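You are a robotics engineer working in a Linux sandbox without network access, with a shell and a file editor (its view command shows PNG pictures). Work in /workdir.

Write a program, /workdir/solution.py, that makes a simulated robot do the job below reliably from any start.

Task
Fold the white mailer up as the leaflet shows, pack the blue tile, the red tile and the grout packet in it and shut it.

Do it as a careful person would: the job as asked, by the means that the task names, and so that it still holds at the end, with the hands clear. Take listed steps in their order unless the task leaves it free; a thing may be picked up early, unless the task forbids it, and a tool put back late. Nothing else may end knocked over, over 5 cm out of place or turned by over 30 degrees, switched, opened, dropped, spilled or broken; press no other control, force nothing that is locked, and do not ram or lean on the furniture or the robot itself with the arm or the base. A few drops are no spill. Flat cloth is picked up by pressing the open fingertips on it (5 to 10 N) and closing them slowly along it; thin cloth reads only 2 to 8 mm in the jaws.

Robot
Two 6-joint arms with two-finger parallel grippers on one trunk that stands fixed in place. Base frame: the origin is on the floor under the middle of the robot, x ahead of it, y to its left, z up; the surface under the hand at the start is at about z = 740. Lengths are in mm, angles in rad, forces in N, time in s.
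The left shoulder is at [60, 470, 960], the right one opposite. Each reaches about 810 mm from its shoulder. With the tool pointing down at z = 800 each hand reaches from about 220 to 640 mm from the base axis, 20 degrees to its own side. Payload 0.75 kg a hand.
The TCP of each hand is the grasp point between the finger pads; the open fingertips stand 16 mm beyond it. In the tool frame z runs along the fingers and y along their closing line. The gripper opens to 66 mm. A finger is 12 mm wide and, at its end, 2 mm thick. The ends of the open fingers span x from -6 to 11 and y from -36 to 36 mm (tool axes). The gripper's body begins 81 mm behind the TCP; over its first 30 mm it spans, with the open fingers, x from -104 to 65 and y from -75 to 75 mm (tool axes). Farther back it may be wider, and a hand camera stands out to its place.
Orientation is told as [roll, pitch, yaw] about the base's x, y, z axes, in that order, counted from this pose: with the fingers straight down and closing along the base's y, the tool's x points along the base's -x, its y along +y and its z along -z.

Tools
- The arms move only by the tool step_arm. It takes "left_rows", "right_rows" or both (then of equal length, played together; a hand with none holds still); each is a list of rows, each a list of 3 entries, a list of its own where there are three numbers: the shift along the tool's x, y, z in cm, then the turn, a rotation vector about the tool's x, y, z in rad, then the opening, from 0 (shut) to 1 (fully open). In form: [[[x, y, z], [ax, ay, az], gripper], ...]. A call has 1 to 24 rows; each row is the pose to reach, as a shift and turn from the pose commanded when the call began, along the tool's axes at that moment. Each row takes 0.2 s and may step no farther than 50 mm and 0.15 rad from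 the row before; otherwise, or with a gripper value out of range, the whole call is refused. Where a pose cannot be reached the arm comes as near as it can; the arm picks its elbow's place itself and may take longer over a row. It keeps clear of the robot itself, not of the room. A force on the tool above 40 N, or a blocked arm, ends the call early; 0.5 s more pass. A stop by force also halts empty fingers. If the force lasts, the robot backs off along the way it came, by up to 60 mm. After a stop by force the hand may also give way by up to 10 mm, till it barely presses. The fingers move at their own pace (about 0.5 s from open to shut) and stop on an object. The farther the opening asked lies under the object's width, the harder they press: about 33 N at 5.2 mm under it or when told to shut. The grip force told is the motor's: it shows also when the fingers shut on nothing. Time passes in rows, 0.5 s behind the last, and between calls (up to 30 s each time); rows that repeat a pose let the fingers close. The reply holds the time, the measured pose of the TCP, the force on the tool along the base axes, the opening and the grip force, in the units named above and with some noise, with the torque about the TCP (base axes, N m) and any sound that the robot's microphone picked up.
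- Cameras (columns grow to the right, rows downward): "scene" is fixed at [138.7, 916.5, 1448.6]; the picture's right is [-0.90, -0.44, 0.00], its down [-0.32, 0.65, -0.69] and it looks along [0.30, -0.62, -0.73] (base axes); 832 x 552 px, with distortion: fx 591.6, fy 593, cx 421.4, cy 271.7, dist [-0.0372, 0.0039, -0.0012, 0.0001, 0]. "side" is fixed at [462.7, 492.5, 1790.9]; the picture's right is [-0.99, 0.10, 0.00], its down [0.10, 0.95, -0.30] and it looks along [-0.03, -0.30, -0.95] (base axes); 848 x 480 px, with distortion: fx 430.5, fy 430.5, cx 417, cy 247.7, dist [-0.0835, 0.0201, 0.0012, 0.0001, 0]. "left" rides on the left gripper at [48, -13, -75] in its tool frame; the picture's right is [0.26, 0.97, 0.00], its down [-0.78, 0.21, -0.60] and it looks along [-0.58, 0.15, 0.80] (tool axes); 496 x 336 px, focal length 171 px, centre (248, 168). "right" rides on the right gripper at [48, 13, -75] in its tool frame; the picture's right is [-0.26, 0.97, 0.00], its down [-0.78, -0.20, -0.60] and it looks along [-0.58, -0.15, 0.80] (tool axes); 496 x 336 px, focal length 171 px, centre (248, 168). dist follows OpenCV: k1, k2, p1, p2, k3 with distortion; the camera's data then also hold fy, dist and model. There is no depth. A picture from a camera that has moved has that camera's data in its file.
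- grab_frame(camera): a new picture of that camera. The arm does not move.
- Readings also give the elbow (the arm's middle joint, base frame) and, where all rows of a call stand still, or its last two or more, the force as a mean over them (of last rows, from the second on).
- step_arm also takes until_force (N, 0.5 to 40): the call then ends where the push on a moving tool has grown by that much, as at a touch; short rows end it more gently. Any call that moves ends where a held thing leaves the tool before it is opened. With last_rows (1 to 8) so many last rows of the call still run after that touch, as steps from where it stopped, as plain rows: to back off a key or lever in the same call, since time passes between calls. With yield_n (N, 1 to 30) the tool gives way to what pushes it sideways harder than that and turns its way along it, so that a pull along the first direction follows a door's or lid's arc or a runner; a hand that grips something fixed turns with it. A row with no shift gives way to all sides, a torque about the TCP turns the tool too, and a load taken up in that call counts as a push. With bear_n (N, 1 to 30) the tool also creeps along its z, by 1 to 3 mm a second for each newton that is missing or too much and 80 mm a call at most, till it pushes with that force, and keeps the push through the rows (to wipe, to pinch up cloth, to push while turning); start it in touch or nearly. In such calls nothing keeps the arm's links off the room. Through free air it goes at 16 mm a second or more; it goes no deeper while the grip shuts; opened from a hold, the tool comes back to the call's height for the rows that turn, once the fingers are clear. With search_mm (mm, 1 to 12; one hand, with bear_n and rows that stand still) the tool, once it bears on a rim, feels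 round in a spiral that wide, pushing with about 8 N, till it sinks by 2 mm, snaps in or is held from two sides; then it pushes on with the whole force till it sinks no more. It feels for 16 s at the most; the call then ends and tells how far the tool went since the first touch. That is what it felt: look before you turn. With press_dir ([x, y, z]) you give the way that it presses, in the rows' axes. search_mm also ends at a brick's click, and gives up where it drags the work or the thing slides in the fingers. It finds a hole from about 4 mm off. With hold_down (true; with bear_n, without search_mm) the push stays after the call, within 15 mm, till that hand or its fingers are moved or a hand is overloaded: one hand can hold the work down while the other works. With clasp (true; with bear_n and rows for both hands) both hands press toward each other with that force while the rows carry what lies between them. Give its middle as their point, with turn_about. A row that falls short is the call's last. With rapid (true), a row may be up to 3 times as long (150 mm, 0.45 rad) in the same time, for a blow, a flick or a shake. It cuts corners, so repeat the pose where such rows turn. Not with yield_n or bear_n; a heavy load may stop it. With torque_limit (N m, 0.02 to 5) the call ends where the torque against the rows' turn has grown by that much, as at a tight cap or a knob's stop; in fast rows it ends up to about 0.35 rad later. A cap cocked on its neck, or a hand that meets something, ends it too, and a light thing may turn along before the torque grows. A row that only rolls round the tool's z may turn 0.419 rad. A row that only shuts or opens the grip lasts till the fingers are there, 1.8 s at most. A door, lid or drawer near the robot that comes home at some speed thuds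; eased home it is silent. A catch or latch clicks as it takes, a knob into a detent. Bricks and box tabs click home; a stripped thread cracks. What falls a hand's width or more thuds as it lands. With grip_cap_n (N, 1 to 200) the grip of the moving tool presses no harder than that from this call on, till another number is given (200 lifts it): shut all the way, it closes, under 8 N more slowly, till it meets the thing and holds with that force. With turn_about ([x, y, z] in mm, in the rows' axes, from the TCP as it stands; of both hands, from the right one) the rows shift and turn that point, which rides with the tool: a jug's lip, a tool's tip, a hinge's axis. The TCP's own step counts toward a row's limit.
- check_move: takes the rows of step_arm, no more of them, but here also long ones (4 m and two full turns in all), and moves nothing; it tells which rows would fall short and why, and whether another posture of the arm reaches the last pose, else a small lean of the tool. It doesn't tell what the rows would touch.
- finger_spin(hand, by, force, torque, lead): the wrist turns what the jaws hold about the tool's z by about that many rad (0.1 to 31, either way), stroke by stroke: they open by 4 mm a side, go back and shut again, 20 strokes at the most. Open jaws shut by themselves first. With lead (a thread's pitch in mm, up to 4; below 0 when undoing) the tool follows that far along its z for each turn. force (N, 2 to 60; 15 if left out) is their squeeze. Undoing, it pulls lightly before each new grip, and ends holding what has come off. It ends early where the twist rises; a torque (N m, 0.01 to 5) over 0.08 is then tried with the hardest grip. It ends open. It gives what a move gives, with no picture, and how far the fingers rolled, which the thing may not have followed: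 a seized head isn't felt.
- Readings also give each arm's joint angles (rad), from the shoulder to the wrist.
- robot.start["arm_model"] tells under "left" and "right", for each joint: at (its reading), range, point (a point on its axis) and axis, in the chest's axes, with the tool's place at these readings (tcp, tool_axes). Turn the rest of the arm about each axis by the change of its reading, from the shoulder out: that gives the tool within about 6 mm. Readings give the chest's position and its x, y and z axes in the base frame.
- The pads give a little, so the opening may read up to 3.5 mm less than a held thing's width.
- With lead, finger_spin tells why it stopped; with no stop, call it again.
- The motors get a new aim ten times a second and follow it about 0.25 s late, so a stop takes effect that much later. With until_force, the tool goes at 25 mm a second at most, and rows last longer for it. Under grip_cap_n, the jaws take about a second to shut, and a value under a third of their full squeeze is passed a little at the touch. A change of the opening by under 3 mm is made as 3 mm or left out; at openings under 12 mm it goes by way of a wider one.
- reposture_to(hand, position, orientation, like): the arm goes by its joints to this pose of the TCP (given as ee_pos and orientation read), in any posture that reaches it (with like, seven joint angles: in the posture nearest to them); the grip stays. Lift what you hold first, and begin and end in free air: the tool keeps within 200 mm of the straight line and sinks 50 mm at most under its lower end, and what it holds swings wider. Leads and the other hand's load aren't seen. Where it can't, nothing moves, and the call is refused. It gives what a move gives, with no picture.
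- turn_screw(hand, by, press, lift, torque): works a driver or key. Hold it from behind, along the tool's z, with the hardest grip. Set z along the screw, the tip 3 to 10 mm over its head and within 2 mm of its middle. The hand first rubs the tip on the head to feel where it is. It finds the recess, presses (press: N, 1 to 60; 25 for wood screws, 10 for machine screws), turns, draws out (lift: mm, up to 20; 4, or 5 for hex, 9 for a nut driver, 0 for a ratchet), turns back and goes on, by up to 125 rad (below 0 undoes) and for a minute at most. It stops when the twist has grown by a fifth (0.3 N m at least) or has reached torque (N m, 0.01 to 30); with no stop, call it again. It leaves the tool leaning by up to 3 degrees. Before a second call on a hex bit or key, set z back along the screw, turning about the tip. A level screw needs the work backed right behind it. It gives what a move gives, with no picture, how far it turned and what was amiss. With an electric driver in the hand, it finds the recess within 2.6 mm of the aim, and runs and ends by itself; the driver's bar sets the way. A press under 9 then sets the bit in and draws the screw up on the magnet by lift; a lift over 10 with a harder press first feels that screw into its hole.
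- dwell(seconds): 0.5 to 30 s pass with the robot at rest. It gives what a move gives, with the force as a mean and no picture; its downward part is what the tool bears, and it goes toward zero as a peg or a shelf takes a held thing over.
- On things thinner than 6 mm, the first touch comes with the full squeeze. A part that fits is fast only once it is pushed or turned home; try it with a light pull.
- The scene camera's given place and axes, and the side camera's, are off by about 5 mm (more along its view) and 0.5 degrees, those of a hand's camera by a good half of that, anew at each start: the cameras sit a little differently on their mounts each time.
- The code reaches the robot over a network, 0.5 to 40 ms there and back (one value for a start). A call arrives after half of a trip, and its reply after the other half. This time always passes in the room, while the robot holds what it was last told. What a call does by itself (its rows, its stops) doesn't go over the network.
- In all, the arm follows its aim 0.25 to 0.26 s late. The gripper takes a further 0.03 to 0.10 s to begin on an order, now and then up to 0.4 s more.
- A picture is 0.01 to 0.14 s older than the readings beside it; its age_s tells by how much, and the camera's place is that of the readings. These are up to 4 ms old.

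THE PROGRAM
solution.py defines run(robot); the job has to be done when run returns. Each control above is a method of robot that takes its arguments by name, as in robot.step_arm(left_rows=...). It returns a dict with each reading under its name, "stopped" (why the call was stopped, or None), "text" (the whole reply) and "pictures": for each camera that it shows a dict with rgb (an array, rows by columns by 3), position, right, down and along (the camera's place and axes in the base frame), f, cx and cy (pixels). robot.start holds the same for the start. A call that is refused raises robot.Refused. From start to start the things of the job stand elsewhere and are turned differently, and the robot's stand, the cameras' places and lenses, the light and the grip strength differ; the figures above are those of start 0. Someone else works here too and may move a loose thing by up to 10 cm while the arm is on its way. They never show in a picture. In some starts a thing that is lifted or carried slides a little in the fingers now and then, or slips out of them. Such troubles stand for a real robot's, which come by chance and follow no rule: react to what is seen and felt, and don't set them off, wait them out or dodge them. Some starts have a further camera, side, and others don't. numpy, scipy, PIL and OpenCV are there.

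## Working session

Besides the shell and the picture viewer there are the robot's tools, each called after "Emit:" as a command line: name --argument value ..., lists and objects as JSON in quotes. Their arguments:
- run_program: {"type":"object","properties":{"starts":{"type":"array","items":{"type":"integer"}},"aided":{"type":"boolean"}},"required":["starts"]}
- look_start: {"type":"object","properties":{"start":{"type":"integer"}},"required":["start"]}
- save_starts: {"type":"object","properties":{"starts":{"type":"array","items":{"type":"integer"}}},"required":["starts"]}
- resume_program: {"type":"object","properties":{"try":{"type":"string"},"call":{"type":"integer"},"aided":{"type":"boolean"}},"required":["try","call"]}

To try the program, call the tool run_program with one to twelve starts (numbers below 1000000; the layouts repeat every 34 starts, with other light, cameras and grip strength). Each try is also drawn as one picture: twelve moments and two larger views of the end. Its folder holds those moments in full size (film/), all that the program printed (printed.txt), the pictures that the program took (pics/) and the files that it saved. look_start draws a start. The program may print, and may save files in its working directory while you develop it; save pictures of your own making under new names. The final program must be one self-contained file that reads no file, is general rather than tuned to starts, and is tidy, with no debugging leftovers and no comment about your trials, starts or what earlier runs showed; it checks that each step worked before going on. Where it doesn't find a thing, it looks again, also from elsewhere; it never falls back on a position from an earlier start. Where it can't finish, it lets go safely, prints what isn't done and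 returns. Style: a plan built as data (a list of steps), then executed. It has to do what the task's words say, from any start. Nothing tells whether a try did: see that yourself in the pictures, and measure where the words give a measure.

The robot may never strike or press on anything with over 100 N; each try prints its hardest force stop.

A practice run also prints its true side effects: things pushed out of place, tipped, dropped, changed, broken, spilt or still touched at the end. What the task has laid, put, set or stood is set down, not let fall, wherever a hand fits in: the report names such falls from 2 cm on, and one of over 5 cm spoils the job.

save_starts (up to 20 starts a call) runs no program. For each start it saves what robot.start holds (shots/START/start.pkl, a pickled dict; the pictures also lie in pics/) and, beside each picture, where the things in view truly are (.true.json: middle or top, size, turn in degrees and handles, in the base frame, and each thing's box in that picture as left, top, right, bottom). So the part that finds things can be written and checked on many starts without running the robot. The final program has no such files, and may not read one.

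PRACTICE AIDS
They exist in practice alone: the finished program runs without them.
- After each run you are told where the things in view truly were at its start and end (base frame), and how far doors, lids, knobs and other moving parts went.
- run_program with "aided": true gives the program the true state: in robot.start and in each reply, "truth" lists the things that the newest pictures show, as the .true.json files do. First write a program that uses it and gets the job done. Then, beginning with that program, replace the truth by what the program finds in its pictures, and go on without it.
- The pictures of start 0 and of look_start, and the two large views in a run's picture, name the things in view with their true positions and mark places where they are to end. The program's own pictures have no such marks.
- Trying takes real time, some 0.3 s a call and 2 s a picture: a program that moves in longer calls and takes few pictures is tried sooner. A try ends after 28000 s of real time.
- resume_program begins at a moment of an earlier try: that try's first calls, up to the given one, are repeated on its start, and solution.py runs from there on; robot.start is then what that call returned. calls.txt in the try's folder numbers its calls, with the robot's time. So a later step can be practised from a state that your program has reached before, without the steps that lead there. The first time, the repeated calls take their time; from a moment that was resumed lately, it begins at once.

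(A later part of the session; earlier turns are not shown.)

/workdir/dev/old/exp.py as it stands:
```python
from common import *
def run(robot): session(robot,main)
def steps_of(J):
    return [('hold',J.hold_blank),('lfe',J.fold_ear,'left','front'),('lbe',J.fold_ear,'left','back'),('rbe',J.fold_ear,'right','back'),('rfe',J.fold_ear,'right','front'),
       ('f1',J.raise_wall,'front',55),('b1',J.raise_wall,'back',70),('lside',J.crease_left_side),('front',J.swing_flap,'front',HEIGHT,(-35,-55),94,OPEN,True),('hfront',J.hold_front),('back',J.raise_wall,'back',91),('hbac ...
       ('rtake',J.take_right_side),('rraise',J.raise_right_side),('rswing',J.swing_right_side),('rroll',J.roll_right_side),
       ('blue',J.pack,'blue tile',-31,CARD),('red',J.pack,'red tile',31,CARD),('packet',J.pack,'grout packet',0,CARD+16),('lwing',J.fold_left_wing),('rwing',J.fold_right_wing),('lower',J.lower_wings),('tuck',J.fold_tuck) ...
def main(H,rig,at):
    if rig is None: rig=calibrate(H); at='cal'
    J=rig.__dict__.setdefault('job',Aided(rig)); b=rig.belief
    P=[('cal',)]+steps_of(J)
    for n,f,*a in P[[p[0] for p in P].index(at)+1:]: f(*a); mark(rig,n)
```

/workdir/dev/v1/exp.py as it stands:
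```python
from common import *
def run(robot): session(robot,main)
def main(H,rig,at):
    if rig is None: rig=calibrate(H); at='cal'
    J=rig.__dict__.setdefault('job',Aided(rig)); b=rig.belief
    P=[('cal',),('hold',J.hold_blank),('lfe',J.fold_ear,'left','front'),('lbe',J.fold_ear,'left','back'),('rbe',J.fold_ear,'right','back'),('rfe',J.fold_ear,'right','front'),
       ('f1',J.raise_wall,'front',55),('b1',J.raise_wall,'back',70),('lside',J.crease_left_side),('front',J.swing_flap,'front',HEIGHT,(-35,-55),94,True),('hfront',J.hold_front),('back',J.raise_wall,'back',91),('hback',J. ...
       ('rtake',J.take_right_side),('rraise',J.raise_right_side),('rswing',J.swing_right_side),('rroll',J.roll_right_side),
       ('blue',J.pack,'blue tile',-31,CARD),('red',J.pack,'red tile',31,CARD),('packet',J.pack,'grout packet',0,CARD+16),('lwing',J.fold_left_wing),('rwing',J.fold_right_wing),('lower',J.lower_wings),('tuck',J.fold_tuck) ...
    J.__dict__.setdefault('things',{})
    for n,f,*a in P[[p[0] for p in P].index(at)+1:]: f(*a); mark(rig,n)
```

```bash
cd /workdir; ls dev; cat solution.py | head -20; cat dev/exp.py; cat dev/exp_plain.py
```

```text
__pycache__
ang.py
build.py
dry.py
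e1.py
ed.py
ends.py
exp.py
exp_085.py
exp_plain.py
forces.py
full.py
harness.py
layouts.pkl
lint.py
mc_pack.py
old
parts
parts_069
parts_073
parts_076
parts_080
parts_081
parts_082
parts_085
parts_086
parts_098
raw.py
redo.py
region2.py
rel.py
relook.py
seats.py
seatx.py
sheet.py
solution_077.py
solution_086.py
stub.py
surveys.pkl
t.py
t1.py
t2.py
v1
v_all.py
v_ear.py
v_fit.py
v_one.py
v_sight.py
v_start.py
v_white.py
import sys, traceback
sys.path.insert(0, '/workdir/dev')
def run(robot):
    import exp
    exp.run(robot)
from harness import *
def run(robot):
    session(robot,fails=4)
from harness import *
# faults: note tags or move names, in order; '+name' only waits for that move. drops: rows with a load before it is let fall
F={}
def run(robot):
    n=int(os.getcwd().rsplit('start')[-1])
    session(robot,fails=7,faults=F.get(n,[]))
```

```bash
cd /workdir/dev; wc -l parts/*.py; cat parts/h_plan.py
```

```text
  1071 parts/a_core.py
   167 parts/b_job.py
   168 parts/c_start.py
   259 parts/d_walls.py
   307 parts/e_sides.py
   180 parts/e_tow.py
   160 parts/f_pack.py
   185 parts/g_shut.py
   171 parts/h_plan.py
  2668 total
# -------------------------------------------------------------------- plan


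def let_go(job, hand):
    """Sets down what a hand carries, opens it (mainly by its upper finger) and draws it back."""
    rig, arm = job.rig, job.rig.arms[hand]
    if arm.load is not None and arm.width > 10:
        with suppress(Failure):
            rig.move(hand, raised(rig.tool(hand), TABLE - place(rig.tool(hand), TIP)[2]), speed=5, until_force=15)
    arm.load, tool = None, rig.aimed(hand)
    with suppress(Failure):
        rig.move(hand, [(tool @ pose(None, np.sign(tool[2, 1]) * more / 2 * V), min(arm.width + 14 + more, OPEN))
                        for more in steps(0, min(60 * abs(tool[2, 1]), OPEN - arm.width), 10)], rest=2, grip_cap_n=200)
    for distance, lift in ((80, 12), (40, 30), (0, 60)):
        with suppress(Failure):
            return job.back_off(hand, distance, lift)


def hold_floor(job):
    """Keeps the half folded mailer from tipping up or sliding, with a left finger on its floor."""
    def tool(way, w):
        u, v, spin = way
        return job.at([u, v, w], -W, spin * V)

    if not job.locked:
        job.belief.expect_at(*job.work_place, 10)
    way = job.roomiest("left", product((-20, -35, 0), (5, -15), (-1, 1)), lambda way: [
        (tool(way, 150), {}), (tool(way, 2), {})], 0, ["floor", "left inner"], enough=10)
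    job.go("left", tool(way, 150), 0, 0, [tool(way, 2)])
    job.rig.move("left", tool(way, 2), speed=12)
    job.rig.move("left", tool(way, 2), push=-7 * W)
    note(job, "floor")


def free_right_hand(job):
    """The right hand lets go of the half folded mailer while the left one holds it, and pins it if no side is in."""
    with suppress(Failure):
        hold_floor(job)
    let_go(job, "right")
    if not job.locked:
        job.expect(dict.fromkeys(ENDS, 42) | {"%s %s ear" % where: 74 for where in EARS}, 10)
        with suppress(Failure):
            job.look(measure=2 * loose_creases(job))
            pin_blank(job)
    let_go(job, "left")


def loose_creases(job):
    return [name for name in CREASES if not any(name in side_panels(side) for side in job.locked)
            and "rim" not in name and not (job.locked and name in ENDS)]


def clear_hands(job):
    for hand in ("right", "left", "right"):
        with suppress(Failure):
            job.park(hand)


def take_stock(job):
    """Looks anew at every crease that is not locked, from one place after another if need be."""
    for shift, *attitude in job.in_turn("stock", [((-70, 60, 260), 0, 0, -30), ((-40, 150, 240), 10, -90, -70)]):
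        with suppress(Failure):
            job.go("left", hovering(np.r_[job.belief.mean[:2], 0] + shift, *attitude), OPEN, 2)
        with suppress(Failure):
            return job.look(measure=2 * loose_creases(job))


def recover(job, afresh):
    """Frees the hands, unless the right one holds the blank down and may go on doing so, and sees how things stand."""
    let_go(job, "left")
    if not afresh and (pinned(job) or walls_held(job)):
        take_stock(job)
        if pinned(job) or walls_held(job):
            return
    if job.tippy:
        free_right_hand(job)
    else:
        let_go(job, "right")
    if surveyed(job):
        take_stock(job)
    if locked(job, "right") and not wings_inside(job):
        with suppress(Failure):
            open_lid(job)


def surveyed(job):
    return "board" in job.things


def calibrated(job, hand):
    return hand in job.calibrated


def within_reach(job):
    """Whether the mailer lies near enough to its place; half folded, it is moved only if a hand has lacked room."""
    awkward = job.tippy and not job.locked or bent(job, "left wing", 20)
    slack = 8 if awkward and not job.cramped else 3.5 if locked(job, "right") else 2
    return in_place(job, slack) or walls_held(job) or wings_inside(job)


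def locked(job, side):
    return side in job.locked


# What a step is for, the test that tells that it is done, and its moves: each a function with its arguments.
Step = namedtuple("Step", "purpose test moves")

PLAN = [
    Step("find the mailer and the goods", (surveyed,), [(survey,)]),
    Step("push the board aside", (board_aside,), [(push_board_aside,)]),
    Step("slide the mailer between the hands", (within_reach,), [(slide_mailer,)]),
    Step("sight the mailer with the right hand", (calibrated, "right"), [(calibrate, "right")]),
    *(Step(f"crease the {side} {end} ear", (bent, f"{side} {end} ear", 62), [(pin_blank,), (fold_ear, side, end)])
      for side, end in EARS),
    Step("crease the front wall", (bent, "front", 12), [(pin_blank,), (crease_wall, "front", 55)]),
    Step("crease the back wall", (bent, "back", 12), [(pin_blank,), (crease_wall, "back", 70)]),
    Step("crease the left side", (left_side_creased,), [(pin_blank,), (crease_left_side,)]),
    Step("stand the walls up", (walls_up,), [(pin_blank,), (stand_front_wall,), (stand_back_wall,)]),
    Step("lay the lid back", (lid_back,), [(lay_lid_back,)]),
    Step("roll in the left side", (locked, "left"), [(roll_left_side,), (leave_ears,)]),
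    Step("raise the right side", (bent, "right outer", 30), [(take_right_side,), (raise_right_side,)]),
    Step("roll in the right side", (locked, "right"), [(swing_right_side,), (roll_right_side,)]),
    Step("set the box straight", (within_reach,), [(slide_mailer,)]),
    *(Step(f"pack the {name}", (packed, name), [(pack, name)]) for name in GOODS),
    Step("set the packed box straight", (within_reach,), [(slide_mailer,)]),
    Step("fold the wings in", (wings_inside,), [(fold_left_wing,), (fold_right_wing,), (lower_wings,)]),
    Step("tuck the flap in", (tuck_inside,), [(fold_tuck,), (tuck_in,)]),
    Step("press the lid shut", (shut,), [(press_lid,)]),
    Step("push the board back", (board_back,), [(push_board_back,)]),
]
TRIES_PER_STEP = 5


def call(job, function, *arguments):
    return function(job, *arguments)


def work_through(job):
    """Does those steps of the plan that are not done yet; gives the step that fails, if one does."""
    for step in PLAN:
        try:
            if not call(job, *step.test):
                for move in step.moves:
                    call(job, *move)
                if not call(job, *step.test):
                    raise Failure("it did not come out as it should")
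        except Failure as trouble:
            print(f"Could not {step.purpose}: {trouble}")
            job.cramped = isinstance(trouble, NoRoom)
            return step
    return None


def give_up(job, step):
    for hand in ("left", "right"):
        let_go(job, hand)
    with suppress(Failure):
        if surveyed(job) and not board_back(job):
            push_board_back(job)
    print("Not done:", "; ".join(later.purpose for later in PLAN[PLAN.index(step):-1] or [step]))


def run(robot):
    job, failures = Job(robot), Counter()
    while step := work_through(job):
        failures[step.purpose] += 1
        if failures[step.purpose] == TRIES_PER_STEP:
            give_up(job, step)
            break
        recover(job, afresh=failures[step.purpose] % 2 == 0)
    clear_hands(job)
```

```bash
cd /workdir/dev; cat harness.py; grep -n 'note(' parts/*.py | cut -c1-150
```

```text
"""practice wrapper: logging, marks for resuming; the program itself (full.py) never sees the truth"""
import os; os.environ.setdefault('OMP_NUM_THREADS','1')
import pickle,glob,copy,traceback,time,sys,json
import full
from full import *
np.set_printoptions(precision=1,suppress=True,linewidth=200,legacy='1.25')
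LONG={'front wall':'front','back wall':'back','lid':'lid','tuck flap':'tuck'}
for s in SIDES: LONG.update({f'{s} outer wall':f'{s} outer',f'{s} wall top':f'{s} rim',f'{s} inner wall':f'{s} inner',f'{s} lid wing':f'{s} wing',f'{s} front ear':f'{s} front ear',f'{s} back ear':f'{s} back ear'})
def short(n): return ''.join(w[0] for w in n.split()) if ' ' in n else n[:1].upper()
def fmt(a,lo=1.5): return ' '.join(f'{short(k)}={a[k]:.0f}' for k in CREASES if k in a and abs(a[k])>lo)
class Proxy:
    def __init__(s,robot):
        s.rb=robot; s.start=robot.start; s.Refused=robot.Refused; s.n=0; s.th={}; s.when={}; s.told={}; s.f=open('log.txt','w'); s.log=[]; s.marks={}; s.r=robot.start; s.moved=0; s.take(s.r); s.t0=time.time()
    def take(s,r):
        for t in r.get('truth') or []: s.th[t['name']]=t; s.when[t['name']]=s.n
    def p(s,*a): print(*a,file=s.f,flush=True)
    def __getattr__(s,name):
        if name.startswith('_'): raise AttributeError(name)
        def call(**k):
            drop=name=='step_arm' and s.dropping(k)
            r=getattr(s.rb,name)(**k); s.n+=1; s.take(r)
            if drop:
                h=drop; z=[0,0,0]; g=min((r[h+'_gripper_width']+9)/66,1); r=dict(s.rb.step_arm(**{h+'_rows':[[z,z,g]]*3+[[z,z,0]]})); s.n+=1; s.take(r)
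                r['stopped']=f'stopped in row {len(k[h+"_rows"])} ({h} hand): the held thing left the tool (injected)'; s.p(s.n,'!dropped at',np.round(r[h+'_ee_pos']))
            if name!='grab_frame': s.r=r; s.moved=s.n
            for l in r['text'].split('\n'):
                if l and not l.startswith(('left_','right_','chest','time_s','taken','left joints','right joints','stops so')): s.p('  >',s.n,l[:150])
            return r
        return call
    def dropping(s,k):
        """CFG['drops']: after so many rows with a load, one after another, the load is let fall"""
        D=CFG.get('drops'); job=s.__dict__.get('job')
        for h in SIDES if D and job else ():
            if h+'_rows' in k and job.rig.arms[h].load is not None and 'until_force' not in k:
                if D[0]<=len(k[h+'_rows']): k[h+'_rows']=k[h+'_rows'][:D.pop(0)]; return h
                D[0]-=len(k[h+'_rows'])
    def angles(s): return {LONG[n[13:]]:t['now'] for n,t in s.th.items() if n[13:] in LONG and s.when.get(n,-1)>=s.moved}
H=None
def say(*a): H.p(H.n,*a)
def truth():
    """what has truly changed since it was last told"""
    m=H.th.get('white mailer')
    if m is None: return ''
    now={**{short(k):v for k,v in H.angles().items()},'x':m['centre'][0],'y':m['centre'][1],'yaw':m['yaw'],'tilt':m['tilt']}
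    new={k:v for k,v in now.items() if abs(v-H.told.get(k,0))>1.6}; H.told.update(new)
    return '| '+' '.join(f'{k}={v:.0f}' for k,v in new.items())
def wrong(job):
    A=H.angles(); a=job.belief.angles(); m=H.th.get('white mailer'); out=[]
    for k,v in A.items():
        if 'rim' in k: continue
        e=a[k]
        if 'inner' in k: r=k.replace('inner','rim'); e+=a[r]; v+=A.get(r,v)
        if abs(e-v)>4: out.append(f'{short(k)}~{e:.0f}/{v:.0f}')
    if m and np.linalg.norm(d:=job.belief.mean[:2]-m['centre'][:2]-H.__dict__.get('off',0))>4: out.append('d~%.0f,%.0f'%tuple(d)); H.off=H.__dict__.get('off',0)+d
    return ' '.join(out)
def note(job,tag,hand='left',cam=None,point=TIP,thing=None):
    if tag.startswith('reverted'): return say(tag) if H else print(tag)
    rig=job.rig
    if tag in CFG.get('faults',[]) and CFG['faults'][0]==tag: CFG['faults'].pop(0); raise Failure('injected at '+tag)
    if thing:
        name,f=thing; t=H.th.get(name); yaw=np.arctan2(f[1,0],f[0,0])/DEG
        return say(tag,name[:4],'%.0f %.0f %.0f %.0f'%(*f[:3,3],yaw),'| err %.0f %.0f %.0f yaw %.0f tilt %.0f'%(*(f[:3,3]-[*t['centre'][:2],t['foot_top_z'][0]]),(yaw-t['yaw']+90)%180-90,t['tilt']) if t else '')
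    if tag.startswith(('blank','calib','route','!')): return say(tag,truth())
    if cam and CFG.get('pics',1): rig.view(cam); H.log[-1]['tag']=tag[:12]
    B=rig.belief.base()
    say(tag,hand[0].upper(),place(inverse(B),place(rig.tool(hand),point)).round().astype(int),'miss',rig.miss(hand,point)@B[:3,:3],'g',rig.arms[hand].width,'F',(np.array(H.r[hand+'_wrist_force'])@B[:3,:3]).round().astype(int),truth())
def chosen(best):
    if best[0]<3 or CFG.get('choices'): say('chose %.0f'%best[0],best[1])
def weighed(job,hand,option,ease,rows,opening,poses,clouds):
    rig=job.rig
    if not os.environ.get('W'): return
    if rows is None:
        q=np.array([0,0,1.5,0,1.5,0]); Q=np.array([q:=rig.arms[hand].joints_for(t,job.belief.errors(hand),q) for t in poses]); return print(option,'no posture',Q[:,2].min().round(2),Q[:,3],Q[:,4],Q[:,5])
    g=np.array([rig.gap(hand,q,opening,c) for q,c in zip(rows,clouds)]); k=g.argmin(); P=clouds[k]
    if g.min()>float(os.environ['W']):
        p=P[np.argmin([rig.gap(hand,rows[k],opening,p[None]) for p in P])]; T=rig.arms[hand].true_pose(rows[k],job.belief.errors(hand))
        print(option,round(ease),g.round().astype(int),'free' if rig.gap(hand,rows[k],opening,P[:0])<=g.min() else (*place(inverse(job.belief.base()),p).astype(int).tolist(),place(inverse(T),p).astype(int).tolist()),'q5',rows[:,4])
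full.note,full.chosen,full.weighed=note,chosen,weighed
CFG={}
_view,_observe,_call=Rig.view,Belief.observe,full.call
def view(rig,name,**k):
    v=_view(rig,name,**k)
    H.log.append(dict(n=H.n,tag=sys._getframe(1+(sys._getframe(1).f_code.co_name=='view')).f_code.co_name,cam=name,pic={a:b for a,b in v.picture.items() if a!='rgb'},q=v.q,hidden=np.packbits(v.hidden),C=v.camera,cast=v.cast,mean=rig.belief.mean.copy(),cov=np.diag(rig.belief.cov).copy(),angles=H.angles(),th={k:t for k,t in H.th.items() if k[13:] not in LONG})); return v
def observe(b,views,creases):
    ok=_observe(b,views,creases); a=b.angles()
    for e in H.log[-len(views):]: e['after']=b.mean.copy()
    say('look' if ok else 'LOST',''.join(v.name[:1+(v.name=='side')][-1] for v in views),'%d/%d'%(b.matched.sum(),b.seen.sum()),' '.join(f'{short(k)}:{a[k]:.0f}' for k in dict.fromkeys(creases)),wrong(H.job),truth()); return ok
class Stop(Exception): pass
def call(job,f,*a):
    r=_call(job,f,*a); fr=sys._getframe(1).f_locals
    if 'step' in fr and f is not fr['step'].test[0]:
        i=[s.purpose for s in FULL_PLAN].index(fr['step'].purpose); j=FULL_PLAN[i].moves.index((f,*a)); name=' '.join([f.__name__,*map(str,a)])
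        rb=job.rig.robot; job.rig.robot=None; H.marks[H.n]=(name,(i,j),H.r['time_s'],pickle.dumps(job),dict(H.th)); job.rig.robot=rb
        say('MARK',name,'t=%.0f real %.0f'%(H.r['time_s'],time.time()-H.t0))
        if name.startswith(CFG.get('stop','?')): raise Stop()
        if CFG.get('faults') and CFG['faults'][0].lstrip('+')==name and not CFG['faults'].pop(0).startswith('+'): raise Failure('injected after '+name)
    return r
def printed(*a):
    print(*a); e=sys.exc_info()[1]
    say('PRINT',*a,'@'+' < '.join(f'{f.name}:{f.lineno}' for f in traceback.extract_tb(e.__traceback__)[:2:-1]) if e else '',truth())
    H.fails=H.__dict__.get('fails',0)+1
    if H.fails>CFG.get('fails',99): raise Stop()
Rig.view,Belief.observe,full.call,full.print=view,observe,call,printed
FULL_PLAN=list(PLAN)
def resumed(robot):
    best=None
    for f in sorted(glob.glob('/workdir/runs/*_'+os.getcwd().rsplit('_',1)[1]+'/marks2.pkl')):
        for n,(name,ij,t,blob,th) in pickle.load(open(f,'rb')).items():
            if abs(t-robot.start['time_s'])<12:
                job=pickle.loads(blob)
                d=sum(np.linalg.norm(a.forward(a.q)[:3,3]-robot.start[h+'_ee_pos']) for h,a in job.rig.arms.items())+abs(t-robot.start['time_s'])*.3
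                if best is None or d<=best[0]: best=(d,name,ij,n,job,th,f)
    d,name,ij,H.n,job,th,f=best; H.th={**th,**H.th}; job.rig.robot=H; say('resumed',f[14:-11],name,round(d,1))
    for a in job.rig.arms.values(): a.read(robot.start); a.__dict__.setdefault('pressing',a.name in job.ways)
    job.rig.__dict__.setdefault('casts',dict.fromkeys(job.cameras,CREAM))
    job.last_seen={n:(s if np.ndim(s:=job.__dict__.get('last_seen',{}).get(n,[450,0]))==2 else lying_at(*s,0)) for n in GOODS}
    upgrade(job)
    for k in('tippy','cramped'): job.__dict__.setdefault(k,False)
    return job,ij
def upgrade(job):
    if 'stowed' not in job.__dict__: job.stowed={n:inverse(job.belief.base())@job.things.pop(n) for n in GOODS if n in job.things and lies_in_box(job,n)}
    job.rig.__dict__.setdefault('casts',dict.fromkeys(job.cameras,CREAM))
    job.last_seen={n:(s if np.ndim(s:=job.__dict__.get('last_seen',{}).get(n,[450,0]))==2 else lying_at(*s,0)) for n in GOODS}
    return job
def session(robot,main=None,**cfg):
    global H
    H=Proxy(robot); CFG.update(cfg)
    try:
        if robot.start['time_s']>.5:
            job,(i,j)=resumed(robot); rest=FULL_PLAN[i].moves[j+1:]; asked=[]
            def test(job): asked.append(1); return len(asked)>1 and _call(job,*FULL_PLAN[i].test)
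            first=[Step(FULL_PLAN[i].purpose,(test,),rest)]+FULL_PLAN[i+1:]; through=full.work_through
            def once(job):
                full.PLAN=first; full.work_through=through
                try: s=through(job); return FULL_PLAN[i] if s is first[0] else s
                finally: full.PLAN=FULL_PLAN
            full.work_through=once
        else: job=Job(H)
        H.job=job
        if main: main(job)
        else:
            def made(robot): full.Job=Job; return job
            full.Job=made; full.run(H)
        say('END',fmt(job.belief.angles()),truth())
    except Stop: say('STOP')
    except Exception as e: H.p('  File "',' < '.join(f'{f.name}:{f.lineno}' for f in traceback.extract_tb(e.__traceback__)[:0:-1]),repr(e))
    finally: pickle.dump(H.log,open('log.pkl','wb')); pickle.dump(H.marks,open('marks2.pkl','wb'))
# ---- offline helpers
def rundir(run):
    r,_,s=str(run).partition(':'); return sorted(glob.glob(f'/workdir/runs/{"*" if r in "-" else "%03d"%int(r)}_start{s or "*"}'))[-1]
def load(run):
    d=rundir(run); L=pickle.load(open(d+'/log.pkl','rb')); F=sorted(glob.glob(d+'/pics/*.png'),key=lambda f:int(os.path.basename(f).split('_')[0]))[-len(L):]
    for e,f in zip(L,F): assert e['cam'] in f; e['file']=f
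    return L
def marks(run): return pickle.load(open(rundir(run)+'/marks2.pkl','rb'))
def job_at(run,n): M=marks(run); return upgrade(pickle.loads(M[max([k for k in M if k<=n] or [min(M)])][3]))
def viewof(e):
    p=dict(e['pic'],rgb=cv2.imread(e['file'])[:,:,::-1].copy()); s=p['rgb'].shape[:2]; v=View(e['cam'],p,e['q']); v.hidden=np.unpackbits(e['hidden'])[:s[0]*s[1]].reshape(s)>0; v.camera=e['C']; v.cast=e.get('cast',CREAM); return v
def overlay(e,mean=None,sc=1.):
    v=viewof(e); im=cv2.resize(v.picture['rgb'][:,:,::-1],None,fx=sc,fy=sc,interpolation=cv2.INTER_CUBIC)
    i,X,px,n,kind,w=visible_marks(v,e['C'],Belief(None).panels(e.get('after',e['mean']) if mean is None else mean))
    for q,k in zip(px,kind): cv2.circle(im,tuple(int(a) for a in ((q+.5)*sc-.5)*16),16,[(0,0,255),(0,200,0),(0,255,255)][k],-1,cv2.LINE_AA,4)
    return im
def tile(ims,cols,name='sheet'):
    ims=ims+[ims[0]*0]*(-len(ims)%cols); cv2.imwrite(f'/workdir/view/{name}.png',np.vstack([np.hstack(ims[i:i+cols]) for i in range(0,len(ims),cols)]))
def start(n):
    s=pickle.load(open(f'/workdir/shots/{n}/start.pkl','rb')); th={}
    for f in glob.glob(f'/workdir/shots/{n}/pics/*.true.json'):
        for t in json.load(open(f))['things']: th[t['name']]=t
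    return s,th
parts/a_core.py:678:            note(self, "reverted %.2f %d/%d" % (share, self.matched.sum(), self.seen.sum()))
parts/c_start.py:35:            note(job, f"blank {belief.matched.sum()}/{belief.seen.sum()} {where_mailer(job) * [1, 1, 1 / DEG]}")
parts/c_start.py:60:    note(job, f"calibrated {[int(100 * s) for s in shares]} {arm.mount[:3, 3] - before[2][:3, 3]} {belief.errors(hand)[:3]} {belie
parts/c_start.py:74:        note(job, f"calibrated {view.name} {belief.matched.sum()}/{belief.seen.sum()}")
parts/c_start.py:95:    note(job, f"sight {shown:.2f}", thing=(name, frame))
parts/d_walls.py:39:    note(job, "pinned", "right", point=corner)
parts/d_walls.py:75:        note(job, f"felt {table:.2f} {card:.2f} nipped %.2f %.2f" % tuple(place(rig.tool("left"), pad(rig.arms["left"].width, fing
parts/d_walls.py:79:        note(job, "tipped", cam="left")
parts/d_walls.py:108:    note(job, "most")
parts/d_walls.py:159:    note(job, "most", cam="right")
parts/d_walls.py:206:    note(job, "pressed", "right", "right")
parts/d_walls.py:225:    note(job, "in", "right", "right")
parts/e_sides.py:53:    note(job, "under", side, side)
parts/e_sides.py:57:    note(job, "grip", side)
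parts/e_sides.py:118:        note(job, "squeezed", cam="left")
parts/e_sides.py:123:            note(job, "rocked", cam="left")
parts/e_sides.py:126:                note(job, "seated", cam="left")
parts/e_sides.py:145:        note(job, "rolled", cam="left")
parts/e_sides.py:152:        note(job, "unrolled", cam="left")
parts/e_sides.py:230:    note(job, "tilted", "left", "right")
parts/e_sides.py:249:    note(job, "ears", "left", "left")
parts/e_sides.py:253:        note(job, str(pair[1]), "right")
parts/e_sides.py:282:    note(job, "pinned")
parts/e_sides.py:284:    note(job, "over", "right", "left")
parts/e_sides.py:301:    note(job, "taken", "left", "left")
parts/e_sides.py:305:    note(job, "astride", "left", "left")
parts/e_tow.py:32:    note(job, "board held", "right", "right")
parts/e_tow.py:67:    note(job, "under", cam="left")
parts/e_tow.py:71:    note(job, "grip", cam="left")
parts/e_tow.py:103:        note(job, f"route {here * [1, 1, 1 / DEG]} to {goal * np.array([1, 1, 1 / DEG])}")
parts/e_tow.py:105:        note(job, "slid")
parts/e_tow.py:149:    note(job, "pushed", hand, hand)
parts/f_pack.py:56:    note(job, "gripped", hand)
parts/f_pack.py:68:    note(job, f"held {shown:.2f} {(inverse(held) @ frame)[:2, 3]}", hand, thing=(name, frame))
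parts/f_pack.py:85:        note(job, "down", hand)
parts/f_pack.py:119:            note(job, "drawn", hand, hand)
parts/g_shut.py:63:    note(job, "part", "right", "right")
parts/g_shut.py:65:    note(job, "folded", "right", "right")
parts/g_shut.py:77:    note(job, "lowered", "right", "right")
parts/g_shut.py:150:    note(job, "taken", cam="right")
parts/g_shut.py:153:        note(job, f"tuck {pair[1]}")
parts/g_shut.py:174:    note(job, "down")
parts/g_shut.py:176:    note(job, "pressed", "left", "right")
parts/h_plan.py:32:    note(job, "floor")
```

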